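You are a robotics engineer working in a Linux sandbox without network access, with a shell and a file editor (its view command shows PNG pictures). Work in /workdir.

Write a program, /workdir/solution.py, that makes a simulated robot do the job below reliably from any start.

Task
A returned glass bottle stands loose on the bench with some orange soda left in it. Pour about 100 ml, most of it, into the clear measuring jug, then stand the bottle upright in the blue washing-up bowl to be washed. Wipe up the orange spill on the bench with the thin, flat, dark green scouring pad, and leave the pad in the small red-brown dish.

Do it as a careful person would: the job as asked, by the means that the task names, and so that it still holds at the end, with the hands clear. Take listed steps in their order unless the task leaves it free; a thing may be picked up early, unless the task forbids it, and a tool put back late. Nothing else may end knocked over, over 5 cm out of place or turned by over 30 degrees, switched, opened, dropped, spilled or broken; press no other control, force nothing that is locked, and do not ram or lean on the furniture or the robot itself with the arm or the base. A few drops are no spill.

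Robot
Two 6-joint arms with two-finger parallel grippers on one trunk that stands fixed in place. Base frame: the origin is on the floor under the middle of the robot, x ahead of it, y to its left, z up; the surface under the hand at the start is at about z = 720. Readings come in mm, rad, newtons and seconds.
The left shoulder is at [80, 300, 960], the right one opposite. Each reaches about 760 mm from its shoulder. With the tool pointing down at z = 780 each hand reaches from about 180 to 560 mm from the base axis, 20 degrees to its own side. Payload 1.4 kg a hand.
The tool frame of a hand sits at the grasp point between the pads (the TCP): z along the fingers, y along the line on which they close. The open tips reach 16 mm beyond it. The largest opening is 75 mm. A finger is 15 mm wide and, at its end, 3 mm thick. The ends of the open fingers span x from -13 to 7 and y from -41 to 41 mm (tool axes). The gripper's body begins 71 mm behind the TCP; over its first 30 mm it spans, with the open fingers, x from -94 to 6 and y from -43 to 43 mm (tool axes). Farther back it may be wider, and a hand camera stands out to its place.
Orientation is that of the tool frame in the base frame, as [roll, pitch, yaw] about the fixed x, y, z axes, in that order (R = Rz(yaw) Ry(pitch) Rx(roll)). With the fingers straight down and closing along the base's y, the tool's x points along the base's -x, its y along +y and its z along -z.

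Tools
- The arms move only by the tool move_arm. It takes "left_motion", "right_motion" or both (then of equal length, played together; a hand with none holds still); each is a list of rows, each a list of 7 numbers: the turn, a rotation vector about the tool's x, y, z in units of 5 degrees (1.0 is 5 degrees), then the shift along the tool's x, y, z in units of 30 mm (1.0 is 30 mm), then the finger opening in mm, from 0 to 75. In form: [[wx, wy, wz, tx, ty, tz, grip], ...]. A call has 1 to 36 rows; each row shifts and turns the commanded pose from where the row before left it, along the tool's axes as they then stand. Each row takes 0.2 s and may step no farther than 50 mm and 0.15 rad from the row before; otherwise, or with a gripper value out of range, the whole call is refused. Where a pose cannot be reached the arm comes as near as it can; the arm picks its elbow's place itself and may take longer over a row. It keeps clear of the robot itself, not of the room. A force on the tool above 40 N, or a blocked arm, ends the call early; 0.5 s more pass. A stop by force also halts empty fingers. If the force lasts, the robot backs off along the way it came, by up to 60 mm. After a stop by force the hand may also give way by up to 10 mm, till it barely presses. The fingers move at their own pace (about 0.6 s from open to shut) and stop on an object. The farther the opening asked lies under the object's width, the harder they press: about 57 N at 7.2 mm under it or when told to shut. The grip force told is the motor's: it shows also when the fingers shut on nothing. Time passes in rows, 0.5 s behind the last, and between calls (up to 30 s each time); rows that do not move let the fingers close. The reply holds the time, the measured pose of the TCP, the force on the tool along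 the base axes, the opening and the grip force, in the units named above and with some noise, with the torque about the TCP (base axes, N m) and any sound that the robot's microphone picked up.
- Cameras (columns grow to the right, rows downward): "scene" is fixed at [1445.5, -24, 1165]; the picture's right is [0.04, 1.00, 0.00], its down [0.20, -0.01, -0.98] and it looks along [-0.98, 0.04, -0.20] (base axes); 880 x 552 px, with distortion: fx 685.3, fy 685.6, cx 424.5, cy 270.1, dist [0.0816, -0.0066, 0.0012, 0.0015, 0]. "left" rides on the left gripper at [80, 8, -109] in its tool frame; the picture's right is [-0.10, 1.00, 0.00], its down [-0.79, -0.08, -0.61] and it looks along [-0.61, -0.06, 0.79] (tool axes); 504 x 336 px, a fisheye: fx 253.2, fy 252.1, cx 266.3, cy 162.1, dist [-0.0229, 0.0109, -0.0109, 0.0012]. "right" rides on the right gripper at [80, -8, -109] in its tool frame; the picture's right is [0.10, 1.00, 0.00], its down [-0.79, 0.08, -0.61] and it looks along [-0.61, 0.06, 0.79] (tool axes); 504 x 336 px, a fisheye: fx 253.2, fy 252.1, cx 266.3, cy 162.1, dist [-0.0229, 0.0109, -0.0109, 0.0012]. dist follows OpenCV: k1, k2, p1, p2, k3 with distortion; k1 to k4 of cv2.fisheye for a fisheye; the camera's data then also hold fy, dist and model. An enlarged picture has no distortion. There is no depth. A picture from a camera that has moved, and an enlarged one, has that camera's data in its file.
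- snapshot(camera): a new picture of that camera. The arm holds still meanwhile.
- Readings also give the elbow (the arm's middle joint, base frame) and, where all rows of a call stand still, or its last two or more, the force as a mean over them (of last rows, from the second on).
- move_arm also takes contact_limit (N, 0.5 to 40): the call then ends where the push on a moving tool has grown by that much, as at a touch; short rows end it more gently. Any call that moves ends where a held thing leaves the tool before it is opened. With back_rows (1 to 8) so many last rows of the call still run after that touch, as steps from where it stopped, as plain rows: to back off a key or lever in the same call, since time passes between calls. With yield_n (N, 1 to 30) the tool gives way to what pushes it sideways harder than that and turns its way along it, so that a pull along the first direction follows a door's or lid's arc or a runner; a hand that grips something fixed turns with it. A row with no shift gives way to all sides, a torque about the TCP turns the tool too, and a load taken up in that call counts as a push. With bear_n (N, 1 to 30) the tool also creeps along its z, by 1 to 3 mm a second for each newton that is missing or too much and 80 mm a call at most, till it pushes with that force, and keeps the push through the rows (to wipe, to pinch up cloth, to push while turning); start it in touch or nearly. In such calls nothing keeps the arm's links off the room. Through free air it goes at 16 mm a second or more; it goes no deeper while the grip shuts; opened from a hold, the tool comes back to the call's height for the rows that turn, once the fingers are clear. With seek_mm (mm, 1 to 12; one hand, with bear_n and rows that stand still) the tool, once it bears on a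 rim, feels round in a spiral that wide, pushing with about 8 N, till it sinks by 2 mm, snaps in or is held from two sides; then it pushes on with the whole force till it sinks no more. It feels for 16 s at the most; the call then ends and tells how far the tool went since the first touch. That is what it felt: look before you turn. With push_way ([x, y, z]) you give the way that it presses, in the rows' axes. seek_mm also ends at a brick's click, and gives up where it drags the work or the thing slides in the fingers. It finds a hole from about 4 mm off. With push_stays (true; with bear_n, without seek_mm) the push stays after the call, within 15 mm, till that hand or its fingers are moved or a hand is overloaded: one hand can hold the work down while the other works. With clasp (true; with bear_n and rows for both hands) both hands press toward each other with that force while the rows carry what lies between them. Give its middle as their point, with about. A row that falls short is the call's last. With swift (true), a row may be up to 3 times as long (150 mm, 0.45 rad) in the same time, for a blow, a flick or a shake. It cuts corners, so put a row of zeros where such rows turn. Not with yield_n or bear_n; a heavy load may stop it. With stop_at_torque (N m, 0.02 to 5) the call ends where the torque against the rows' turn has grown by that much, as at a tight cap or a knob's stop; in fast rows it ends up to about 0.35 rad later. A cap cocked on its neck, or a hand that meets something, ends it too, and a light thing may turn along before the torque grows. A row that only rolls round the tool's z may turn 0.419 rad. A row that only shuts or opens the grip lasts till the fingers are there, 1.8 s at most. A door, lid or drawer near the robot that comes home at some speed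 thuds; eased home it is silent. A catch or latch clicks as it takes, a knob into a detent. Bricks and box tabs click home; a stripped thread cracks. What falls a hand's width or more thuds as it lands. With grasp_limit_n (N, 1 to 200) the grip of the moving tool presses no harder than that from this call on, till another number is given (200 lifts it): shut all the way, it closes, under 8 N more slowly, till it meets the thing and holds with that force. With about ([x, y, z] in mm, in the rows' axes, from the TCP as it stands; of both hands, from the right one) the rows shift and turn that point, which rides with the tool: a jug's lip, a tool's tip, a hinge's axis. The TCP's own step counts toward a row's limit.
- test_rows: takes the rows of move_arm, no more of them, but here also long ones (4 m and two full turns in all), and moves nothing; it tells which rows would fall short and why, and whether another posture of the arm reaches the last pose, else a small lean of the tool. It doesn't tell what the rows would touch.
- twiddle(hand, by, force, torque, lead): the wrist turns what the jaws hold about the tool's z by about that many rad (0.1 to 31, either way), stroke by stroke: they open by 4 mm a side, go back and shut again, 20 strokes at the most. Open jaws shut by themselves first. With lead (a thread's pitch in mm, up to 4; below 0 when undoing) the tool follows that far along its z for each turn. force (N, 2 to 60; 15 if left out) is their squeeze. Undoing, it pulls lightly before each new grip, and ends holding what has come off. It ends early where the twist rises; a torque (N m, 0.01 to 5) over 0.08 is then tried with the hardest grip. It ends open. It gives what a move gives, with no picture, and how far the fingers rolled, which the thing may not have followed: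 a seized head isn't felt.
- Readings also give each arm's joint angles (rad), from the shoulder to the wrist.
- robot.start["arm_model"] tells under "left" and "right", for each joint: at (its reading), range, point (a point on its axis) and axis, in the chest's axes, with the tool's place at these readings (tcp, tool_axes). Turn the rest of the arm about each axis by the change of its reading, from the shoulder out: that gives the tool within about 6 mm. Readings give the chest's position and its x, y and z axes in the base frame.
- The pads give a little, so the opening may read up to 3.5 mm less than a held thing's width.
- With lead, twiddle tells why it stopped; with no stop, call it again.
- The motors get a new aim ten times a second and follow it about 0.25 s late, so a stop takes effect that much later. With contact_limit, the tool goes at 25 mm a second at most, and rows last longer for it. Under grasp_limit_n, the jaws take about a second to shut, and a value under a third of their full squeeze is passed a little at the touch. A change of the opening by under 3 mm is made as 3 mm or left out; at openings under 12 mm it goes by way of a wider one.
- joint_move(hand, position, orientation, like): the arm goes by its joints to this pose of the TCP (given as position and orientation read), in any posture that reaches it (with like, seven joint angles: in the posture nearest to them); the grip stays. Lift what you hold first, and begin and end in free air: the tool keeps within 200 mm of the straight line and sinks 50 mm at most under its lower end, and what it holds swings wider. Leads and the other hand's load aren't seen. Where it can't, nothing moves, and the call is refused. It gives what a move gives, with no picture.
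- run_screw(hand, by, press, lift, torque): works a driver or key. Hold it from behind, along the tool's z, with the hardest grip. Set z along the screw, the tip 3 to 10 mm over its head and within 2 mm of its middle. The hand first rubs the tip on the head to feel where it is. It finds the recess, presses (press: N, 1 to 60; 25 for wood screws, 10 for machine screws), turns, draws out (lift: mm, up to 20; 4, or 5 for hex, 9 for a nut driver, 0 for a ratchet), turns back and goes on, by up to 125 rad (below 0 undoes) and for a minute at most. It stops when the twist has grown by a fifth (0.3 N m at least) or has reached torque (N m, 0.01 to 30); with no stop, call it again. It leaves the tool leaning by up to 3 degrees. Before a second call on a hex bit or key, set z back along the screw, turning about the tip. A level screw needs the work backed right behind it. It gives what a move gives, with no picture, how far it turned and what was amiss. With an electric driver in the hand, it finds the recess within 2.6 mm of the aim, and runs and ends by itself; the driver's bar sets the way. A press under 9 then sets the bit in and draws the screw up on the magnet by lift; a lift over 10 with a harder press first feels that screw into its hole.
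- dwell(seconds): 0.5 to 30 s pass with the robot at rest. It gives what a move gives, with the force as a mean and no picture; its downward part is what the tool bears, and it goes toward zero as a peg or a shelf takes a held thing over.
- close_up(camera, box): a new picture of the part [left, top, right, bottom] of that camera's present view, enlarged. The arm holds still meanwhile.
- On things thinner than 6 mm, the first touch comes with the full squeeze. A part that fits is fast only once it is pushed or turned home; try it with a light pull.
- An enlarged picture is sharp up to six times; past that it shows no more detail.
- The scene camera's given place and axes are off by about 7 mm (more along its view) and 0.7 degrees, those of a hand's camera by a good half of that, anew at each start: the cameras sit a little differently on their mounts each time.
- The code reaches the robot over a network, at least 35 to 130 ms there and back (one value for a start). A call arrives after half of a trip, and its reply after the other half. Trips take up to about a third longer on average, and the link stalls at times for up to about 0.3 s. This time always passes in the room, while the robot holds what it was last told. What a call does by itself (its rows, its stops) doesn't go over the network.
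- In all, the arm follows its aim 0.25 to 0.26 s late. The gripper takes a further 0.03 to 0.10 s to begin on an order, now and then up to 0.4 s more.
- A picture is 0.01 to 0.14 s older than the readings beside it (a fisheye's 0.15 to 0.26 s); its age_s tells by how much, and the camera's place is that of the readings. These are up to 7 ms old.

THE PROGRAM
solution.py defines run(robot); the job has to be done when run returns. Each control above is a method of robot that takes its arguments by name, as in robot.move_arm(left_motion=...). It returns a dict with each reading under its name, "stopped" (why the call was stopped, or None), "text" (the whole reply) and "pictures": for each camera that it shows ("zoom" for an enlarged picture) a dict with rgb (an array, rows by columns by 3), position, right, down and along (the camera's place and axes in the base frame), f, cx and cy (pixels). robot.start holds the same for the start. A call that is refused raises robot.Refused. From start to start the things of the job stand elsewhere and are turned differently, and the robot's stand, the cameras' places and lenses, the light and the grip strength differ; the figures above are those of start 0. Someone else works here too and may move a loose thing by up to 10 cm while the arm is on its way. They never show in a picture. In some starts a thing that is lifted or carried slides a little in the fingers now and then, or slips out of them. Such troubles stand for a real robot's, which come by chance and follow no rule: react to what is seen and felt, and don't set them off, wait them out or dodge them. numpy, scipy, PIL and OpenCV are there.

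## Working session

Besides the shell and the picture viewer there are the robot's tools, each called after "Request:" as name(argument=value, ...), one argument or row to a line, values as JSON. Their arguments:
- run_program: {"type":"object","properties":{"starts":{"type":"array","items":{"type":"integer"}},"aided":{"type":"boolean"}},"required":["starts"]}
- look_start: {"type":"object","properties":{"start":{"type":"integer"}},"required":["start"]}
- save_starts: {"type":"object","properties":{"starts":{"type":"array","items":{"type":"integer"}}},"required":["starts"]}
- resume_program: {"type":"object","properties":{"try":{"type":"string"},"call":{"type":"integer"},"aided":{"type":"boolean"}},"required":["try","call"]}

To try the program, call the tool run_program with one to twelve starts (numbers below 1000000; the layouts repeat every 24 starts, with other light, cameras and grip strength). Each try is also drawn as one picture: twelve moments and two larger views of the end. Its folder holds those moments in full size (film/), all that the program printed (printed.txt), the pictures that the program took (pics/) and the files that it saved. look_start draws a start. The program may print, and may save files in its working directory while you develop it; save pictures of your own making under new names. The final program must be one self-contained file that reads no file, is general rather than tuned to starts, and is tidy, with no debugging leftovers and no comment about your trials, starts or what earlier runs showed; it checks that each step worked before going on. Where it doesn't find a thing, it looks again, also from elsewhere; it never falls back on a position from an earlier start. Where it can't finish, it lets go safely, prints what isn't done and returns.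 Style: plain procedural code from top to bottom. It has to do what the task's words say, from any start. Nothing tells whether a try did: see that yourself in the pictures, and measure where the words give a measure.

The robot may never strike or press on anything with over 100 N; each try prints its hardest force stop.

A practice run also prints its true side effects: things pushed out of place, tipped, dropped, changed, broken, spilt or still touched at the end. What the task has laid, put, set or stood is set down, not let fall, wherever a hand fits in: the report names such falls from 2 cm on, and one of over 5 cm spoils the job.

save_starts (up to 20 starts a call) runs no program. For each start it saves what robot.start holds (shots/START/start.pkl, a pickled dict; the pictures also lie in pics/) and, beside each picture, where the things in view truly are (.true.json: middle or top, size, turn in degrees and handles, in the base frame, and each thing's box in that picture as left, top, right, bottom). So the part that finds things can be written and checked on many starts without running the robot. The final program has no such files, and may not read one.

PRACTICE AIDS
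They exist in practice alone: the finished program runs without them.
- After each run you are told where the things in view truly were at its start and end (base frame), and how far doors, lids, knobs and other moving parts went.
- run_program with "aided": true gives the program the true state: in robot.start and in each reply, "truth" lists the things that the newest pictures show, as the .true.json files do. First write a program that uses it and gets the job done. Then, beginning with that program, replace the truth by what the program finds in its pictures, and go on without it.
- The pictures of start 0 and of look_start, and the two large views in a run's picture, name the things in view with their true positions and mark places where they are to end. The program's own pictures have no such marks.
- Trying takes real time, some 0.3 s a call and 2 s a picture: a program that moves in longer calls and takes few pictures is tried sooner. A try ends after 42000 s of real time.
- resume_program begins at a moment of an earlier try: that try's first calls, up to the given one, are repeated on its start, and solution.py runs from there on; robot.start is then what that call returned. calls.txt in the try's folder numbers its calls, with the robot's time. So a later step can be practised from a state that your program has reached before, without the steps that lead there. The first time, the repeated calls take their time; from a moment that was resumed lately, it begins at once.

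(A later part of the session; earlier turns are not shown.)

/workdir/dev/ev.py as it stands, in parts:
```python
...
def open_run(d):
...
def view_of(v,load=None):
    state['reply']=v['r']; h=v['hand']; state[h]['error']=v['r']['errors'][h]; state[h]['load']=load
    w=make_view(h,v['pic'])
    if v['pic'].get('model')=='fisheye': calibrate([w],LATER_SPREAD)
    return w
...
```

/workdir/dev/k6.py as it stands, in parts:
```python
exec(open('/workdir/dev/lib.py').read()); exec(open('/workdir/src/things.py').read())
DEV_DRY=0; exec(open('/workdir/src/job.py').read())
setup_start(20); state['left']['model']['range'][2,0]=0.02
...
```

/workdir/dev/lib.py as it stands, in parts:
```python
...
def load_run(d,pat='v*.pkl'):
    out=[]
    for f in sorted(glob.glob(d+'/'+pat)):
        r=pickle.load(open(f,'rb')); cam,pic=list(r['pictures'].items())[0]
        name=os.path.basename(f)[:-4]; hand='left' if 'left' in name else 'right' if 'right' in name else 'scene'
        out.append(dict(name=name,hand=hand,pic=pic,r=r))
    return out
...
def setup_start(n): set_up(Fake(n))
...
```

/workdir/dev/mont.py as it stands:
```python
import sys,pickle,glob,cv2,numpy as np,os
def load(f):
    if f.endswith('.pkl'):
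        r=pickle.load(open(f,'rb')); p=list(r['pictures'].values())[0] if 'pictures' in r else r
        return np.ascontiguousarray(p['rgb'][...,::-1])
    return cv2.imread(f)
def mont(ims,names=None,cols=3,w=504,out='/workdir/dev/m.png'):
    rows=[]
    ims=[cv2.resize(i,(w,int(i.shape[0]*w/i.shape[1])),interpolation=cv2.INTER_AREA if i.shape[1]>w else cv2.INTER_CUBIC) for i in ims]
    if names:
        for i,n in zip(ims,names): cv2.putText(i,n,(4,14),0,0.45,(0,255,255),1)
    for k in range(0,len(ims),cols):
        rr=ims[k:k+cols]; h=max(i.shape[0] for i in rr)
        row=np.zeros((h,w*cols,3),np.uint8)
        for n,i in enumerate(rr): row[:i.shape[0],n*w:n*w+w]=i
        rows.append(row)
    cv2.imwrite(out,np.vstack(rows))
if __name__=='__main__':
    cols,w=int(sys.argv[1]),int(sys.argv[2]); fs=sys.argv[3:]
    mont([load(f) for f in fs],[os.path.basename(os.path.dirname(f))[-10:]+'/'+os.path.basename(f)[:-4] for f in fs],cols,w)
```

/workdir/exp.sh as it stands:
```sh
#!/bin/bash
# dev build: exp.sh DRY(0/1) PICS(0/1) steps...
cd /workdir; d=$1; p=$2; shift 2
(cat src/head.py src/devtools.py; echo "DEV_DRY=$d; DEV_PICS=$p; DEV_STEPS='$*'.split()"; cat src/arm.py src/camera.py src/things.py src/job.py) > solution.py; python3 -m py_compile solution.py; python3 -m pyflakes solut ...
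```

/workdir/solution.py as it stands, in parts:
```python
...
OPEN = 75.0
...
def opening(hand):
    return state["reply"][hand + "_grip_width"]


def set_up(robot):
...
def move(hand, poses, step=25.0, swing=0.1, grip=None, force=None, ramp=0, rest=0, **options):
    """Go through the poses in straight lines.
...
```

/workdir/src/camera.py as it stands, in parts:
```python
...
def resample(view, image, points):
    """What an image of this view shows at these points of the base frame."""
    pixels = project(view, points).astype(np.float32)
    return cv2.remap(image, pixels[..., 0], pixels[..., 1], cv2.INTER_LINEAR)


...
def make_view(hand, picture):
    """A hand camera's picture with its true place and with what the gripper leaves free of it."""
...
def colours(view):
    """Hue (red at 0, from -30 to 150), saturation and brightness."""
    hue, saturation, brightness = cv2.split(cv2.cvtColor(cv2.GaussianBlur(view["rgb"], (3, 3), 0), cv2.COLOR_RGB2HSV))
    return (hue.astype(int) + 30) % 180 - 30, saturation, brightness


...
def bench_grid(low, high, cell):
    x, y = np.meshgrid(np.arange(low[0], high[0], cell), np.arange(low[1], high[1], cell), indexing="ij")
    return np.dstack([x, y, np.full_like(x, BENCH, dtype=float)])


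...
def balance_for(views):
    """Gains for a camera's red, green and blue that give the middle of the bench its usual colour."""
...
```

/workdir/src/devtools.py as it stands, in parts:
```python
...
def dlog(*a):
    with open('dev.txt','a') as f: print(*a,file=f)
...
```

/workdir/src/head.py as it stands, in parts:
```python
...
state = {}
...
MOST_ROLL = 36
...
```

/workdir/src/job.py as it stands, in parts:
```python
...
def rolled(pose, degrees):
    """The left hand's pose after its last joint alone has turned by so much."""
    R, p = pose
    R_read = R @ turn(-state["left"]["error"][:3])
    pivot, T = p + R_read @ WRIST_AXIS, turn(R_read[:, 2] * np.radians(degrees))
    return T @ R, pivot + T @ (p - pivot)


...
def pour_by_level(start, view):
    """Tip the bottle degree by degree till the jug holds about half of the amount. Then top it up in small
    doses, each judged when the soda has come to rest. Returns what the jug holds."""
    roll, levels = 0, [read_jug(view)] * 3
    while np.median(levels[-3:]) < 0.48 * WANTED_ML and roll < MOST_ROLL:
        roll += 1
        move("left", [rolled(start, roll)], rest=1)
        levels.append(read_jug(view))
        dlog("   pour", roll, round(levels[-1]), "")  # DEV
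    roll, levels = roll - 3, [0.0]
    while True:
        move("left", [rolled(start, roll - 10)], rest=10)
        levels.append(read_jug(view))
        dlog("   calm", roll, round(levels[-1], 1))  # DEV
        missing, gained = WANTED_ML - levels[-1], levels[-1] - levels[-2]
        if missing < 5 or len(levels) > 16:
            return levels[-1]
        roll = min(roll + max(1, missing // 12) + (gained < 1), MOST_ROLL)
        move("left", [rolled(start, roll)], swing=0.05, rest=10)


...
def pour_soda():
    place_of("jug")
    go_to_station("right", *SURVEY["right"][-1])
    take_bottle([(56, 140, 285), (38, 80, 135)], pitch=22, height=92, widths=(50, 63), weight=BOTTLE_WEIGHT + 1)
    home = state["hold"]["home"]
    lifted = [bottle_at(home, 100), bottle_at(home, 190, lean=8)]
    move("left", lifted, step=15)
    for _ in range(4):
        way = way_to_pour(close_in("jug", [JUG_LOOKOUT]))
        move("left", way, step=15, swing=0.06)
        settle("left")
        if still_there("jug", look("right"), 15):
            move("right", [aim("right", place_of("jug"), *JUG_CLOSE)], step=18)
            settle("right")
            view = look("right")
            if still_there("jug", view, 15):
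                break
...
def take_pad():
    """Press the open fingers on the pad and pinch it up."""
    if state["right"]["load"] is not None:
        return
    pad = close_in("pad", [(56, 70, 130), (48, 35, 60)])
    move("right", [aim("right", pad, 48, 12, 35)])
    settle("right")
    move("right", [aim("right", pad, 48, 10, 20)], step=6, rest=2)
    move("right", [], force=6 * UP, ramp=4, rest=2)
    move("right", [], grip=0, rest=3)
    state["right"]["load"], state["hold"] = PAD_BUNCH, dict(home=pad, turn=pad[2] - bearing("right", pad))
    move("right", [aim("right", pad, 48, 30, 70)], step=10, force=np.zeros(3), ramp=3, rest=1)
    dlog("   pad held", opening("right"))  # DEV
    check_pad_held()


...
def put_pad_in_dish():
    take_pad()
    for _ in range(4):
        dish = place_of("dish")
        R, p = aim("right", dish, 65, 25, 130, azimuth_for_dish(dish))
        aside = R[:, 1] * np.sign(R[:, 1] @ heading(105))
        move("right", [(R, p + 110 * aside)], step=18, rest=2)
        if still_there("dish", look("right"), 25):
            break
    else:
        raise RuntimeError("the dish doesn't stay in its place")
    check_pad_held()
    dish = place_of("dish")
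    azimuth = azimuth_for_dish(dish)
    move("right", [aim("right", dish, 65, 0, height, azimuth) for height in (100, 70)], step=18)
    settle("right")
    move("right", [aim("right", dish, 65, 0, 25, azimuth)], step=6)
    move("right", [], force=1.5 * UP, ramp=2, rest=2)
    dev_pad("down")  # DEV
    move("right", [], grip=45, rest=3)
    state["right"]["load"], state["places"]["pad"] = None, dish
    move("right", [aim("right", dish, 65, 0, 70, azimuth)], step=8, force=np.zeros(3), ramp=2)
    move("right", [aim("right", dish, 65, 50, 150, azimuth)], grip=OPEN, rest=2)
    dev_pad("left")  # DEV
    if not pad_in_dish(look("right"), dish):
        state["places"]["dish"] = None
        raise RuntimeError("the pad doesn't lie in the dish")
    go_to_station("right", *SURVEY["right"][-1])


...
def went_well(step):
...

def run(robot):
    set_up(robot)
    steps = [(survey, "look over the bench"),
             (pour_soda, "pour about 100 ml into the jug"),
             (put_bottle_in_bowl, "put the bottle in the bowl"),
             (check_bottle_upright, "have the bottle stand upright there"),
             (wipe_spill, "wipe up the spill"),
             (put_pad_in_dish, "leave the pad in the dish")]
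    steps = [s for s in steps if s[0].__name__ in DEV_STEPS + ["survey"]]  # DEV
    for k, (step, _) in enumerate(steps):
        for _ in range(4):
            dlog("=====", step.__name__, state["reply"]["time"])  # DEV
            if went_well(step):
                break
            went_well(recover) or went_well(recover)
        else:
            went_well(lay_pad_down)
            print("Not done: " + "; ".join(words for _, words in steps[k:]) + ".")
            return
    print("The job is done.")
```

```bash
cd /workdir && ./sum.sh 029 | grep -v "^ *$" | sed -e 's/the left arm stopped: stopped in//g; s/(left hand): the held thing left the tool; the commanded pose is now the measured one//g' | cut -c1-420; for d in runs/029_*; do echo -n "$(basename $d) "; grep -o "q3=0\.[0-9]*" $d/dev.txt | sort | head -1; done; grep -B3 -A2 "TROUBLE" runs/029_start195/dev.txt | sed -e 's/stopped in row/row/; s/(left hand).*one//' | cut -c1-200
```

```text
== 029_start157: The jug holds 95 ml. The job is done. 
   0 160 40 48 [9:69.7] [11.0:81.5] [12.0:95.2]
   r t83 z878 (-22,-3,-3); of t0 z744 (-15,-0,-10); of t0 z720 (-18,1,-11); ob t3 z910 (70,-3,35); of t1 z745 (70,-2,34); of t0 z724 (68,-1,32); seal 0.084; padw 5.7; wet 0/1.00; in 0.88 0.39 1.00
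   low bottle:0.37 jug:0.89 bowl:0.97 pad:0.94 dish:0.95 j4 0.11 F 11
== 029_start164: The jug holds 111 ml. The job is done. 
   0 168 30 50 [11:73.6] [13.0:81.5] [14.0:93.3] [15.0:110.9]
   r t80 z872 (-19,-5,-9); of t0 z741 (-19,2,-11); of t0 z720 (-21,2,-11); ob t3 z902 (66,2,35); of t0 z743 (67,4,36); of t0 z724 (66,4,34); seal 0.081; padw 5.5; wet 0/1.00; in 0.85 0.32 1.00
   low bottle:0.76 jug:0.86 bowl:0.97 pad:0.94 dish:0.9 j4 0.105 F 19
== 029_start167: The jug holds 105 ml. The job is done. 
   0 68 52 [7:52.0] [10.0:67.7] [12.0:105.0]
   r t83 z875 (-25,-6,-6); of t1 z742 (-14,-2,-8); of t0 z720 (-16,-1,-9); ob t4 z913 (63,-4,39); of t0 z747 (65,-3,38); of t0 z724 (62,-2,37); seal 0.075; padw 7.5; wet 0/1.00; in 0.88 0.43 1.00
   low bottle:0.76 jug:0.91 bowl:0.96 pad:0.96 dish:0.95 j4 0.11 F 15
== 029_start169: The jug holds 99 ml. The job is done. 
   0 56 30 46 38 58 76 [11:99.2]
   r t82 z885 (-18,-2,2); of t1 z741 (-20,2,-8); of t0 z720 (-22,2,-7); ob t3 z905 (68,6,38); of t2 z743 (69,9,38); of t2 z724 (66,10,38); seal 0.082; padw 8.1; wet 0/1.00; in 0.90 0.40 1.00
   low bottle:0.81 jug:0.92 bowl:0.97 pad:0.95 dish:0.89 j4 0.111 F 18
== 029_start187: The jug holds 97 ml. The job is done. 
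   0 74 21 50 [10:61.9] [13.0:91.3] [14.0:97.2]
   r t81 z874 (-20,-4,-4); of t1 z742 (-17,-2,-8); of t0 z720 (-19,-2,-8); ob t3 z905 (65,-2,40); of t2 z744 (66,-0,40); of t1 z724 (63,0,39); seal 0.073; padw 6.3; wet 0/1.00; in 0.88 0.43 1.00
   low bottle:0.71 jug:0.94 bowl:0.94 pad:0.96 dish:0.96 j4 0.114 F 14
== 029_start194: The jug holds 95 ml. The job is done. 
   0 144 38 46 70 87 [12:95.2]
   r t81 z873 (-23,-7,-6); of t1 z742 (-19,1,-7); of t0 z720 (-21,2,-7); ob t3 z905 (65,-1,40); of t1 z744 (65,-1,40); of t1 z724 (63,2,40); seal 0.091; padw 7.5; wet 0/1.00; in 0.83 0.40 1.00
   low bottle:0.68 jug:0.88 bowl:0.97 pad:0.95 dish:0.85 j4 0.105 F 18
== 029_start195: Trouble in pour_soda:  row 10 . The jug holds 109 ml. Trouble in put_bottle_in_bowl:  row 10 . Trouble in put_bottle_in_bowl:  row 10 
   0 36 0 99 46 62 [11:67.7] [13.0:79.5] [14.0:93.3] [15.0:109.0]
   TROUBLE; r t80 z880 (-16,-2,-16); of t1 z733 (-5,-4,-7); of t2 z720 (-7,-4,-7); TROUBLE; TROUBLE; ob t4 z899 (76,-9,33); bowl off 22; of t1 z740 (77,-7,33); of t0 z724 (75,-6,31); seal 0.087; padw 7.3; wet 0/1.00; in 0.88 0.38 1.00
   low bottle:0.64 jug:0.86 bowl:0.95 pad:0.94 dish:0.92 j4 0.118 F 13
029_start157 029_start164 q3=0.68
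029_start167 q3=0.85
029_start169 q3=0.87
029_start187 q3=0.80
029_start194 q3=0.83
029_start195 t=30.1 l p=403 90 812 err=-0 -1 -0 / -0.2 -0.1 -0.2 j4=-0.003 q3=2.69 F=-1 0 3 w=74.9  [401.0, 91.0, 834.0] tilt 0 yaw 43.0  
t=31.6 l p=405 91 813 err=2 1 1 / -0.0 -0.5 0.2 j4=-0.005 q3=2.69 F=-3 1 2 w=55.8  [399.0, 89.0, 834.0] tilt 1 yaw 42.0  
t=33.9 l p=420 80 891 err=17 -10 19 / -4.1 -6.6 0.0 j4=-0.071 q3=2.66 F=2 -0 -0 w=38.0 ['row 10 '] [394.0, 92.0, 835.0] tilt 1 yaw 40.0  
TROUBLE pour_soda the left arm stopped: row 10 
t=35.5 l p=420 80 891 err=0 0 -0 / 0.1 0.1 -0.0 j4=0.001 q3=2.66 F=-0 -1 -0 w=74.9  [396.0, 90.0, 834.0] tilt 0 yaw 40.0  
t=37.9 l p=362 116 986 err=0 1 -4 / 0.2 0.3 -0.0 j4=-0.008 q3=2.70 F=4 -1 -2 w=74.9  [396.0, 90.0, 834.0] tilt 0 yaw 40.0  
--
t=147.9 l p=408 83 908 err=1 -1 0 / -0.1 -0.2 0.2 j4=0.018 q3=2.44 F=-3 2 0 w=74.6  [405.0, 84.0, 834.0] tilt 0 yaw 40.0  
t=149.5 l p=409 83 910 err=2 -1 2 / -0.4 -0.6 0.2 j4=0.009 q3=2.44 F=-3 1 -0 w=38.3  [404.0, 82.0, 834.0] tilt 1 yaw 40.0  
t=152.4 l p=425 74 994 err=18 -10 26 / -3.6 -5.8 0.2 j4=-0.002 q3=2.28 F=0 0 1 w=0.0 ['row 10 '] [400.0, 89.0, 834.0] tilt 0 yaw 38.0  
TROUBLE put_bottle_in_bowl the left arm stopped: row 10 
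t=154.2 l p=424 73 994 err=-0 -0 0 / 0.0 0.0 -0.1 j4=0.001 q3=2.28 F=0 -0 -0 w=74.9  [400.0, 89.0, 834.0] tilt 0 yaw 38.0  
t=155.9 l p=373 105 1026 err=3 -2 3 / -0.2 -0.5 0.0 j4=-0.008 q3=2.36 F=4 -2 2 w=74.9  [400.0, 89.0, 834.0] tilt 0 yaw 38.0  
--
t=173.0 l p=403 88 910 err=1 -0 2 / -0.0 -0.2 -0.0 j4=-0.009 q3=2.46 F=-0 -0 1 w=74.9  [400.0, 89.0, 834.0] tilt 0 yaw 38.0  
t=174.6 l p=402 89 908 err=0 1 -0 / 0.3 0.2 0.1 j4=-0.000 q3=2.46 F=-2 2 1 w=38.9  [399.0, 88.0, 834.0] tilt 1 yaw 38.0  
t=177.6 l p=416 82 991 err=14 -7 23 / -2.7 -4.7 0.2 j4=-0.004 q3=2.29 F=0 0 -0 w=0.0 ['row 10 '] [391.0, 96.0, 834.0] tilt 0 yaw 36.0  
TROUBLE put_bottle_in_bowl the left arm stopped: row 10 
t=179.4 l p=416 82 991 err=0 -0 0 / 0.0 0.0 0.0 j4=0.001 q3=2.29 F=0 -0 0 w=74.9  [391.0, 96.0, 834.0] tilt 0 yaw 36.0  
t=180.9 l p=365 114 1024 err=3 -1 3 / -0.3 -0.4 -0.0 j4=-0.005 q3=2.37 F=2 -1 0 w=74.9  [391.0, 96.0, 834.0] tilt 0 yaw 36.0  
```

```bash
cd /workdir && python3 - <<'E'
p='src/job.py'; s=open(p).read()
def rep(a,b):
    global s
    assert s.count(a)==1,a
    s=s.replace(a,b)
rep('roll, levels = roll - 3, [0.0]','roll, levels = roll - 2, [0.0]')
rep('rolled(start, roll - 10)','rolled(start, roll - 11)')
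rep('if missing < 5 or len(levels) > 16:','if missing < 6 or len(levels) > 20:')
rep('roll = min(roll + max(1, missing // 12) + (gained < 1), MOST_ROLL)','roll = min(roll + missing / 15 + (1 if gained < 1 else 0), MOST_ROLL)')
rep('dlog("   calm", roll,','dlog("   calm", round(roll, 1),')
rep('''        for _ in range(4):
            dlog("====="''','''        for _ in range(7):
            dlog("====="''')
open(p,'w').write(s)
E
cat > dev/sp.py <<'E'
# sp.py runs... : spill before / after, top view, saturation stretched
exec(open('/workdir/dev/ev.py').read().split("if __name__")[0])
import re
ims=[];names=[]
for d in sys.argv[1:]:
    V,s=open_run(d); t=open(d+'/dev.txt').read(); part=t.split('===== wipe_spill')[-1].split('=====')[0]
    ns=[int(n) for n in re.findall(r'pic v(\d+)_left',part)]
    c=np.array(re.search(r'spill \d+ \[(.*?)\]',part)[1].split(),float); grid=bench_grid(c-90,c+90,0.75)
    for n in(ns[0],ns[-1]):
        w=view_of(V[n]); top=resample(w,w['rgb'],grid); ims.append(top[...,::-1].copy()); names.append(f"{d[-3:]} {n}")
    S=cv2.cvtColor(cv2.GaussianBlur(top,(0,0),1.5),cv2.COLOR_RGB2HSV)[...,1].astype(float)
    ims.append(cv2.applyColorMap(np.clip((S-50)*255/80,0,255).astype(np.uint8),cv2.COLORMAP_JET)); names.append('S 50..130')
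mont(ims,names,6,240)
E
python3 dev/sp.py runs/029_* runs/027_start24
```

```text
(no output)
```

View /workdir/dev/m.png

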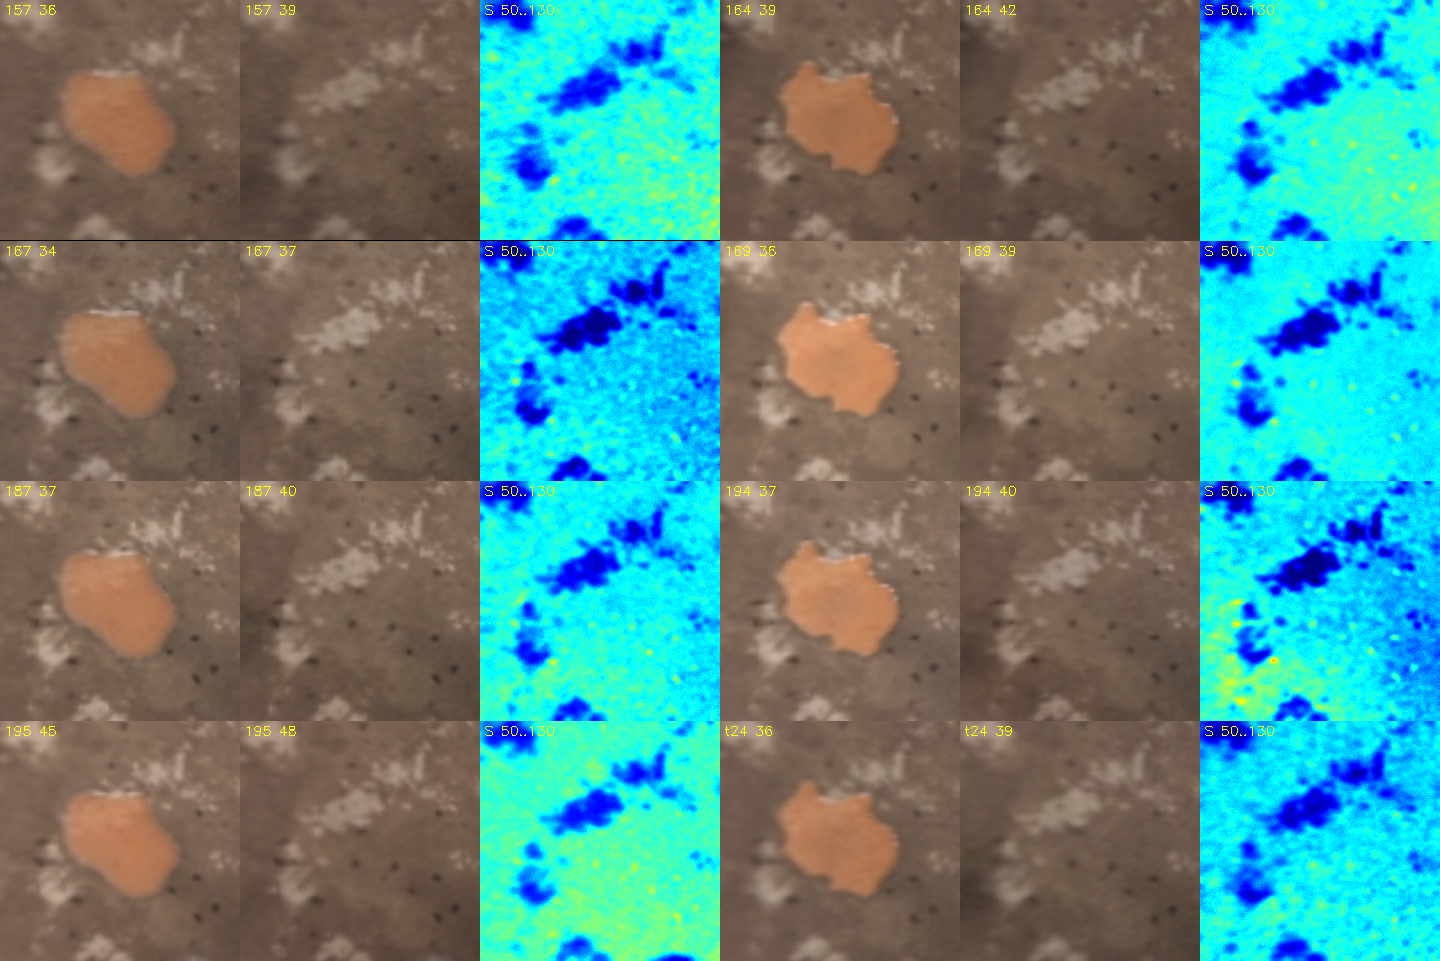

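```bash
cd /workdir && cat > dev/w4.py <<'E'
exec(open('/workdir/dev/lib.py').read())
import re
np.set_printoptions(precision=0)
for d in sys.argv[1:]:
    s=int(d.split('start')[1]); setup_start(s%24); V=load_run(d); t=open(d+'/dev.txt').read()
    if '===== wipe_spill' not in t: continue
    for h in('left','right'):
        own=[]
        for v in V[:8]:
            if v['hand']==h: state['reply']=v['r']; own.append(make_view(h,v['pic']))
        state[h]['balance']=balance_for(own)
    part=t.split('===== wipe_spill')[-1].split('=====')[0]; ns=[int(n) for n in re.findall(r'pic v(\d+)_left',part)]
    c=np.array(re.search(r'spill \d+ \[(.*?)\]',part)[1].split(),float); grid=bench_grid(c-80,c+80,2); out=[]
    for v in V:
        n=int(v['name'][1:4])
        if n not in(2,3,6,8,ns[0],ns[-1]): continue
        state['reply']=v['r']; state[v['hand']]['error']=V[9]['r']['errors'][v['hand']]; w=make_view(v['hand'],v['pic'])
        top=dict(rgb=resample(w,w['rgb'],grid),free=resample(w,w['free'],grid)); H,S,B=colours(top); ok=top['free']>0.9
        r=np.linalg.norm(grid-c,axis=2); ring=ok&(r>55); mid=ok&(r<18)
        if n==ns[-1]: out.append(f"AFTER S50 {np.median(S[ok]):.0f} S99.5 {np.percentile(S[ok],99.5):.0f} H {np.median(H[ok]):.0f} rel {np.percentile(S[ok]*1.0*B[ok],99.5)/np.median(S[ok]*1.0*B[ok]):.2f}")
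        elif mid.sum()>50: out.append(f"{v['hand'][0]}{n} {np.median(S[ring]):.0f}/{np.median(S[mid]):.0f} {np.median(S[mid]*1.0*B[mid])/np.median(S[ring]*1.0*B[ring]):.1f}")
    print(d[5:],' | '.join(out))
E
python3 dev/w4.py runs/02[2379]_* 2>&1 | tail -40
```

```text
022_start105 l2 78/132 2.5 | l3 78/136 2.6 | r6 81/145 2.6 | r8 81/144 2.6 | l37 77/127 2.5 | AFTER S50 79 S99.5 91 H 13 rel 1.18
022_start107 l3 77/142 2.8 | r6 77/146 2.8 | r8 78/144 2.7 | l40 74/131 2.7 | AFTER S50 76 S99.5 87 H 13 rel 1.12
022_start111 l2 80/129 2.4 | l3 80/140 2.6 | r6 79/147 2.7 | r8 80/147 2.7 | l39 81/136 2.6 | AFTER S50 80 S99.5 86 H 13 rel 1.16
022_start113 l2 81/135 2.4 | l3 81/137 2.5 | r6 81/142 2.5 | r8 82/145 2.6 | l40 79/136 2.5 | AFTER S50 81 S99.5 88 H 12 rel 1.14
022_start115 l3 78/143 2.9 | r6 77/146 2.9 | r8 77/143 2.9 | l39 78/132 2.6 | AFTER S50 77 S99.5 87 H 13 rel 1.13
022_start119 l3 79/135 2.5 | r6 78/142 2.6 | r8 77/142 2.6 | l37 77/132 2.6 | AFTER S50 78 S99.5 89 H 13 rel 1.13
023_start130 l2 77/132 2.5 | l3 76/142 2.8 | r6 78/146 2.7 | r8 79/143 2.7 | l20 75/136 2.8 | AFTER S50 76 S99.5 90 H 13 rel 1.17
023_start131 l3 78/143 2.7 | r6 81/148 2.6 | r8 79/144 2.6 | l20 78/134 2.6 | AFTER S50 79 S99.5 87 H 13 rel 1.12
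023_start132 l2 79/130 2.4 | l3 78/136 2.6 | r6 79/143 2.6 | r8 79/144 2.6 | l20 76/134 2.6 | AFTER S50 79 S99.5 90 H 13 rel 1.14
023_start134 l3 79/141 2.6 | r6 77/142 2.7 | r8 76/141 2.7 | l20 80/133 2.4 | AFTER S50 79 S99.5 88 H 13 rel 1.12
023_start136 l2 82/139 2.4 | l3 82/141 2.6 | r6 80/146 2.6 | r8 81/147 2.7 | l20 82/143 2.7 | AFTER S50 82 S99.5 89 H 13 rel 1.12
023_start138 l3 77/139 2.8 | r6 78/141 2.7 | r8 78/141 2.7 | l20 74/131 2.7 | AFTER S50 75 S99.5 84 H 13 rel 1.10
023_start140 l2 78/122 2.1 | l3 79/132 2.4 | r6 79/145 2.6 | r8 78/142 2.6 | l20 77/132 2.5 | AFTER S50 78 S99.5 89 H 13 rel 1.16
027_start1016 l3 77/140 2.6 | r6 79/137 2.5 | r8 78/144 2.6 | l38 77/129 2.6 | AFTER S50 78 S99.5 89 H 13 rel 1.15
027_start1039 l2 79/128 2.3 | l3 80/141 2.6 | r6 79/142 2.5 | r8 79/142 2.6 | l37 80/127 2.4 | AFTER S50 80 S99.5 86 H 13 rel 1.15
027_start142 l2 78/132 2.5 | l3 81/136 2.6 | r6 81/143 2.7 | r8 80/145 2.6 | l37 79/129 2.5 | AFTER S50 79 S99.5 88 H 13 rel 1.14
027_start148 l2 80/132 2.3 | l3 79/135 2.5 | r6 80/144 2.6 | r8 80/144 2.5 | l38 79/131 2.4 | AFTER S50 80 S99.5 89 H 13 rel 1.13
027_start149 l2 83/135 2.4 | l3 82/139 2.6 | r6 82/148 2.7 | r8 81/146 2.7 | l39 81/134 2.6 | AFTER S50 82 S99.5 90 H 13 rel 1.10
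027_start150 l2 78/131 2.4 | l3 76/134 2.6 | r6 80/144 2.6 | r8 78/142 2.7 | l37 74/129 2.6 | AFTER S50 76 S99.5 87 H 13 rel 1.13
027_start157 l2 81/128 2.3 | l3 81/141 2.6 | r6 80/147 2.7 | r8 80/147 2.6 | l37 83/133 2.5 | AFTER S50 81 S99.5 89 H 13 rel 1.14
027_start24 l2 77/133 2.6 | l3 79/138 2.6 | r6 79/147 2.8 | r8 78/145 2.7 | l36 77/132 2.7 | AFTER S50 78 S99.5 86 H 13 rel 1.15
029_start157 l2 81/128 2.3 | l3 81/141 2.6 | r6 80/147 2.7 | r8 80/147 2.6 | l36 82/133 2.5 | AFTER S50 81 S99.5 90 H 13 rel 1.15
029_start164 l3 80/138 2.5 | r6 80/149 2.7 | r8 80/147 2.6 | l39 82/137 2.5 | AFTER S50 81 S99.5 89 H 13 rel 1.12
029_start167 l3 77/134 2.6 | r6 79/142 2.6 | r8 79/143 2.5 | l34 76/124 2.5 | AFTER S50 76 S99.5 85 H 13 rel 1.15
029_start169 l2 80/130 2.3 | l3 79/142 2.8 | r6 78/146 2.9 | r8 78/142 2.7 | l36 80/92 1.3 | AFTER S50 80 S99.5 85 H 13 rel 1.19
029_start187 l3 79/143 2.8 | r6 79/147 3.0 | r8 78/143 2.8 | l37 80/133 2.5 | AFTER S50 80 S99.5 88 H 13 rel 1.14
029_start194 l2 77/128 2.3 | l3 78/132 2.5 | r6 80/145 2.5 | r8 80/143 2.6 | l37 74/128 2.6 | AFTER S50 77 S99.5 93 H 13 rel 1.15
029_start195 l2 84/113 1.5 | l3 81/138 2.4 | r6 80/143 2.5 | r8 79/143 2.5 | l45 84/136 2.4 | AFTER S50 85 S99.5 91 H 12 rel 1.13
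```

```bash
cd /workdir && python3 - <<'E'
p='src/job.py'; s=open(p).read()
def rep(a,b):
    global s
    assert s.count(a)==1,a
    s=s.replace(a,b)
a=s.index("def run(robot):")
s=s[:a]+'''def persist(step):
    """Try a step till it has gone well, getting clear after each trouble."""
    for _ in range(7):
        dlog("=====", step.__name__, state["reply"]["time"])  # DEV
        if went_well(step):
            return True
        if not (went_well(recover) or went_well(recover)):
            break
    return False


def run(robot):
    set_up(robot)
    undone = {survey: "look over the bench",
              pour_soda: "pour about 100 ml into the jug",
              put_bottle_in_bowl: "put the bottle in the bowl",
              check_bottle_upright: "have the bottle stand upright there",
              wipe_spill: "wipe up the spill",
              put_pad_in_dish: "leave the pad in the dish"}
    undone = {s: w for s, w in undone.items() if s.__name__ in DEV_STEPS + ["survey"]}  # DEV
    for step in list(undone):
        if not persist(step):
            break
        del undone[step]
    if state["right"]["load"] is not None and went_well(put_pad_in_dish):
        del undone[put_pad_in_dish]
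    went_well(lay_pad_down)
    print("Not done: " + "; ".join(undone.values()) + "." if undone else "The job is done.")
'''
rep('''    dlog("   pad held", opening("right"))  # DEV
''','''    dlog("   pad held", opening("right")); dev_drop(1)  # DEV
''')
rep('''        move("right", [(R, p + 110 * aside)], step=18, rest=2)
''','''        dev_drop(2)  # DEV
        move("right", [(R, p + 110 * aside)], step=18, rest=2)
''')
open(p,'w').write(s)
open('src/devtools.py','a').write('''DEV_DROP=[]
def dev_drop(k):
    if k in DEV_DROP:
        DEV_DROP.remove(k); dlog('   DROP',k)
        for g in (OPEN,OPEN,0): state['reply']=state['robot'].move_arm(right_motion=[[0,0,0,0,0,0,g]]*4)
''')
E
./exp.sh 1 0 pour_soda put_bottle_in_bowl check_bottle_upright wipe_spill put_pad_in_dish && sed -i 's/^DEV_DROP=\[\]/DEV_DROP=[1,2]/' solution.py && grep -n "^DEV_" solution.py
```

```text
109:DEV_SHIFT=0
127:DEV_DROP=[1,2]
132:DEV_DRY=1; DEV_PICS=0; DEV_STEPS='pour_soda put_bottle_in_bowl check_bottle_upright wipe_spill put_pad_in_dish'.split()
```

Request:
run_program(
  starts=[200,201,204,211],
  aided=true,
)

```text
start 200: the program ran to its end; ended at 276 s after 158 calls; force stops 0; side effects: none; picture: runs/030_start200/film.png
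truly, at the start (base frame, mm): spare bottle middle [474.0, 156.0, 834.0], turned -161.0 degrees; measuring jug middle [710.0, -3.0, 792.0], turned -45.0 degrees; washing up bowl middle [806.0, 240.0, 795.0], turned -45.0 degrees; scouring pad middle [689.0, -175.0, 723.0], its own corners [[714.0, -99.0, 723.0], [614.0, -174.0, 723.0], [663.0, -248.0, 725.0], [762.0, -173.0, 723.0]], 100% lying open; soap dish middle [471.0, -253.0, 735.0], turned 104.0 degrees; clean bottle middle [388.0, -455.0, 842.0], turned 83.0 degrees; clean bottle middle [325.0, -489.0, 842.0], turned -36.0 degrees; clean bottle middle [421.0, -518.0, 842.0], turned 111.0 degrees; marble opener middle [258.0, -428.0, 729.0], turned -176.0 degrees; clean bottle middle [359.0, -550.0, 842.0], turned -13.0 degrees; clean bottle middle [454.0, -578.0, 842.0], turned 124.0 degrees; clean bottle middle [394.0, -612.0, 842.0], turned -57.0 degrees; clean bottle middle [487.0, -637.0, 842.0], turned 122.0 degrees; clean bottle middle [331.0, -644.0, 842.0], turned -65.0 degrees; clean bottle crate middle [379.0, -658.0, 895.0], turned -61.0 degrees; clean bottle middle [425.0, -672.0, 842.0], turned -14.0 degrees
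truly, at the end (base frame, mm): spare bottle middle [718.0, 246.0, 838.0], turned -150.0 degrees; measuring jug middle [710.0, -3.0, 792.0], turned -45.0 degrees; washing up bowl middle [806.0, 240.0, 795.0], turned -45.0 degrees; scouring pad middle [444.0, -242.0, 742.0], its own corners [[463.0, -196.0, 732.0], [398.0, -204.0, 755.0], [402.0, -239.0, 750.0], [501.0, -263.0, 734.0]], 59% lying open; soap dish middle [462.0, -259.0, 735.0], turned 105.0 degrees; clean bottle middle [388.0, -455.0, 842.0], turned 83.0 degrees; clean bottle middle [325.0, -489.0, 842.0], turned -36.0 degrees; clean bottle middle [421.0, -518.0, 842.0], turned 111.0 degrees; marble opener middle [258.0, -428.0, 729.0], turned -176.0 degrees; clean bottle middle [359.0, -550.0, 842.0], turned -13.0 degrees; clean bottle middle [454.0, -578.0, 842.0], turned 124.0 degrees; clean bottle middle [394.0, -612.0, 842.0], turned -57.0 degrees
The jug holds 100 ml.
Trouble in wipe_spill: the fingers don't hold the pad.
Trouble in put_pad_in_dish: the fingers don't hold the pad.
The job is done.

start 201: the program ran to its end; ended at 283 s after 159 calls; force stops 0; side effects: none; picture: runs/030_start201/film.png
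truly, at the start (base frame, mm): spare bottle middle [552.0, 125.0, 834.0], turned -159.0 degrees; measuring jug middle [627.0, -19.0, 792.0], turned -136.0 degrees; washing up bowl middle [771.0, 205.0, 795.0], turned -45.0 degrees; scouring pad middle [654.0, -210.0, 723.0], its own corners [[679.0, -134.0, 723.0], [579.0, -209.0, 723.0], [627.0, -283.0, 725.0], [727.0, -208.0, 723.0]], 100% lying open; soap dish middle [443.0, -346.0, 735.0], turned -3.0 degrees; clean bottle middle [353.0, -490.0, 842.0], turned 83.0 degrees; clean bottle middle [290.0, -524.0, 842.0], turned -36.0 degrees; clean bottle middle [385.0, -553.0, 842.0], turned 111.0 degrees; marble opener middle [223.0, -463.0, 729.0], turned -176.0 degrees; clean bottle middle [324.0, -585.0, 842.0], turned -13.0 degrees; clean bottle middle [419.0, -614.0, 842.0], turned 124.0 degrees; clean bottle crate middle [343.0, -694.0, 895.0], turned -61.0 degrees
truly, at the end (base frame, mm): spare bottle middle [678.0, 210.0, 838.0], turned -148.0 degrees; measuring jug middle [627.0, -19.0, 792.0], turned -136.0 degrees; washing up bowl middle [771.0, 205.0, 795.0], turned -45.0 degrees; scouring pad middle [440.0, -346.0, 734.0], its own corners [[494.0, -323.0, 728.0], [417.0, -313.0, 727.0], [411.0, -329.0, 727.0], [474.0, -383.0, 735.0]], 54% lying open; soap dish middle [443.0, -346.0, 735.0], turned -4.0 degrees; clean bottle middle [290.0, -524.0, 842.0], turned -36.0 degrees; clean bottle middle [385.0, -553.0, 842.0], turned 111.0 degrees; marble opener middle [223.0, -463.0, 729.0], turned -176.0 degrees; clean bottle middle [324.0, -585.0, 842.0], turned -13.0 degrees; clean bottle middle [419.0, -614.0, 842.0], turned 124.0 degrees
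The jug holds 100 ml.
Trouble in wipe_spill: the fingers don't hold the pad.
Trouble in put_pad_in_dish: the fingers don't hold the pad.
The job is done.

start 204: the program ran to its end; ended at 286 s after 158 calls; force stops 0; side effects: none; picture: runs/030_start204/film.png
truly, at the start (base frame, mm): spare bottle middle [477.0, 124.0, 834.0], turned 48.0 degrees; measuring jug middle [620.0, -31.0, 792.0], turned -116.0 degrees; washing up bowl middle [771.0, 205.0, 795.0], turned -45.0 degrees; scouring pad middle [654.0, -210.0, 723.0], its own corners [[679.0, -134.0, 723.0], [579.0, -209.0, 723.0], [627.0, -283.0, 725.0], [727.0, -208.0, 723.0]], 100% lying open; soap dish middle [358.0, -291.0, 735.0], turned -53.0 degrees; clean bottle middle [353.0, -490.0, 842.0], turned 83.0 degrees; clean bottle middle [290.0, -524.0, 842.0], turned -36.0 degrees; clean bottle middle [385.0, -553.0, 842.0], turned 111.0 degrees; marble opener middle [223.0, -463.0, 729.0], turned -176.0 degrees; clean bottle middle [324.0, -585.0, 842.0], turned -13.0 degrees; clean bottle middle [419.0, -614.0, 842.0], turned 124.0 degrees; clean bottle middle [358.0, -647.0, 842.0], turned -57.0 degrees; clean bottle middle [452.0, -673.0, 842.0], turned 122.0 degrees; clean bottle middle [295.0, -679.0, 842.0], turned -65.0 degrees; clean bottle crate middle [343.0, -694.0, 895.0], turned -61.0 degrees; clean bottle middle [390.0, -707.0, 842.0], turned -14.0 degrees
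truly, at the end (base frame, mm): spare bottle middle [678.0, 218.0, 838.0], turned 63.0 degrees; measuring jug middle [620.0, -31.0, 792.0], turned -116.0 degrees; washing up bowl middle [771.0, 205.0, 795.0], turned -45.0 degrees; scouring pad middle [349.0, -297.0, 742.0], its own corners [[346.0, -312.0, 726.0], [335.0, -259.0, 729.0], [304.0, -285.0, 748.0], [352.0, -358.0, 754.0]], 38% lying open; soap dish middle [358.0, -291.0, 735.0], turned -53.0 degrees; clean bottle middle [353.0, -490.0, 842.0], turned 83.0 degrees; clean bottle middle [290.0, -524.0, 842.0], turned -36.0 degrees; clean bottle middle [385.0, -553.0, 842.0], turned 111.0 degrees; marble opener middle [223.0, -463.0, 729.0], turned -176.0 degrees; clean bottle middle [324.0, -585.0, 842.0], turned -13.0 degrees; clean bottle middle [419.0, -614.0, 842.0], turned 124.0 degrees
The jug holds 100 ml.
Trouble in wipe_spill: the fingers don't hold the pad.
Trouble in put_pad_in_dish: the fingers don't hold the pad.
The job is done.

start 211: the program ran to its end; ended at 287 s after 157 calls; force stops 0; side effects: none; picture: runs/030_start211/film.png
truly, at the start (base frame, mm): spare bottle middle [538.0, 190.0, 834.0], turned -144.0 degrees; measuring jug middle [710.0, 67.0, 792.0], turned -45.0 degrees; washing up bowl middle [806.0, 311.0, 795.0], turned -45.0 degrees; scouring pad middle [689.0, -104.0, 723.0], its own corners [[714.0, -28.0, 723.0], [614.0, -103.0, 723.0], [663.0, -177.0, 725.0], [762.0, -102.0, 723.0]], 100% lying open; soap dish middle [415.0, -177.0, 735.0], turned 145.0 degrees; clean bottle middle [388.0, -384.0, 842.0], turned 83.0 degrees; clean bottle middle [421.0, -447.0, 842.0], turned 111.0 degrees; clean bottle middle [325.0, -418.0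, 842.0], turned -36.0 degrees; clean bottle middle [454.0, -508.0, 842.0], turned 124.0 degrees; clean bottle middle [359.0, -479.0, 842.0], turned -13.0 degrees; clean bottle middle [487.0, -566.0, 842.0], turned 122.0 degrees; marble opener middle [258.0, -357.0, 729.0], turned -176.0 degrees; clean bottle crate middle [379.0, -588.0, 895.0], turned -61.0 degrees; clean bottle middle [331.0, -573.0, 842.0], turned -65.0 degrees; clean bottle middle [521.0, -628.0, 842.0], turned 99.0 degrees; clean bottle middle [364.0, -634.0, 842.0], turned -26.0 degrees
truly, at the end (base frame, mm): spare bottle middle [710.0, 296.0, 838.0], turned -138.0 degrees; measuring jug middle [710.0, 67.0, 792.0], turned -45.0 degrees; washing up bowl middle [806.0, 311.0, 795.0], turned -45.0 degrees; scouring pad middle [415.0, -180.0, 733.0], its own corners [[420.0, -136.0, 739.0], [383.0, -165.0, 727.0], [421.0, -223.0, 734.0], [476.0, -192.0, 735.0]], 55% lying open; soap dish middle [415.0, -177.0, 735.0], turned 145.0 degrees; clean bottle middle [388.0, -384.0, 842.0], turned 83.0 degrees; clean bottle middle [325.0, -418.0, 842.0], turned -36.0 degrees; clean bottle middle [421.0, -447.0, 842.0], turned 111.0 degrees; clean bottle middle [359.0, -479.0, 842.0], turned -13.0 degrees; marble opener middle [258.0, -357.0, 729.0], turned -176.0 degrees; clean bottle middle [454.0, -508.0, 842.0], turned 124.0 degrees; clean bottle middle [487.0, -566.0, 842.0], turned 122.0 degrees; clean bottle middle [331.0, -573.0, 842.0], turned -65.0 degrees; clean bottle crate middle [379.0, -588.0, 895.0], turned -61.0 degrees
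The jug holds 100 ml.
Trouble in wipe_spill: the fingers don't hold the pad.
Trouble in put_pad_in_dish: the fingers don't hold the pad.
The job is done.
```

```bash
cd /workdir && ./sum.sh 030 | grep -v "^ *$\|^==" | sed -e 's/.*seal [0-9.]*;//' | cut -c1-420; sed -n '/===== wipe_spill/,$p' runs/030_start200/dev.txt | grep "find\|PAD\|in dish\|DROP\|=====" | cut -c1-140;  python3 dev/mont.py 4 400 $(for s in 200 201 204 211; do ls runs/030_start$s/v*right.pkl | tail -1; done) $(for s in 157 164 167 169; do ls runs/029_start$s/v*right.pkl | tail -1; done)
```

```text
 padw 8.0; TROUBLE; pad:None; padw 7.3; wet 0/1.00; TROUBLE; pad:None; crumpled pad:None; pad:None; pad:None; pad:None; crumpled pad off 21; padw 8.0; in 0.91 0.36 0.94
   low bottle:0.7 jug:0.91 bowl:0.92 pad:0.84 dish:0.91 crumpled pad:0.54 j4 0.139 F 12
 padw 6.8; TROUBLE; padw 7.6; wet 0/1.00; TROUBLE; pad:None; crumpled pad:None; padw 8.3; in 0.89 0.36 0.98
   low bottle:0.66 jug:0.91 bowl:0.93 pad:0.66 dish:0.88 j4 0.137 F 11
 padw 5.6; TROUBLE; padw 7.0; wet 0/1.00; TROUBLE; pad:None; crumpled pad:None; padw 6.5; in 0.87 0.25 1.00
   low bottle:0.82 jug:0.88 bowl:0.92 pad:0.64 dish:0.86 j4 0.123 F 13
 padw 6.5; TROUBLE; padw 8.0; wet 0/1.00; TROUBLE; pad:None; crumpled pad:None; pad:None; pad:None; pad:None; padw 7.8; in 0.90 0.34 1.00
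   low bottle:0.66 jug:0.87 bowl:0.94 pad:0.94 dish:0.92 crumpled pad:0.36 j4 0.127 F 18
===== wipe_spill 129.9
   find pad [ 688.82 -170.24  217.94] 0.97 true [ 689. -175.] None
   find pad [ 689.47 -169.99  216.74] 0.96 true [ 689. -175.] None
   DROP 1
===== wipe_spill 165.6
   find pad None 0.6 true [ 665. -179.] None
   find crumpled pad [ 676.04 -175.19   51.49] 0.54 true [ 665. -179.] None
   find pad [ 665.95 -174.39   31.25] 0.84 true [ 665. -179.] None
===== put_pad_in_dish 211.7
   DROP 2
   find dish [ 469.77 -248.2   104.77] 0.91 true [ 471. -253.] 104.0
===== put_pad_in_dish 228.7
   find pad None 0.6 true [ 488. -158.] None
   find crumpled pad None 0.35 true [ 488. -158.] None
   find pad None 0.6 true [ 488. -158.] None
   find crumpled pad [ 491.42 -158.14   42.29] 0.68 true [ 488. -158.] None
   find pad None 0.6 true [ 488. -158.] None
   find crumpled pad [ 494.03 -147.45  117.23] 0.56 true [ 488. -158.] None
   find pad None 0.6 true [ 488. -158.] None
   find crumpled pad [ 507.88 -152.48  -43.57] 0.57 true [ 488. -158.] None
   find dish [ 460.16 -253.77  -73.83] 0.94 true [ 462. -259.] 105.0
   PAD down [451.0, -238.0, 746.0] 776.0 0.36 dish [462.0, -259.0, 735.0] 105.0
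   PAD left [444.0, -242.0, 742.0] 762.0 0.59 dish [462.0, -259.0, 735.0] 105.0
   in dish 0.9089174405291948 0.3634397659330874 0.9441609126388472
```

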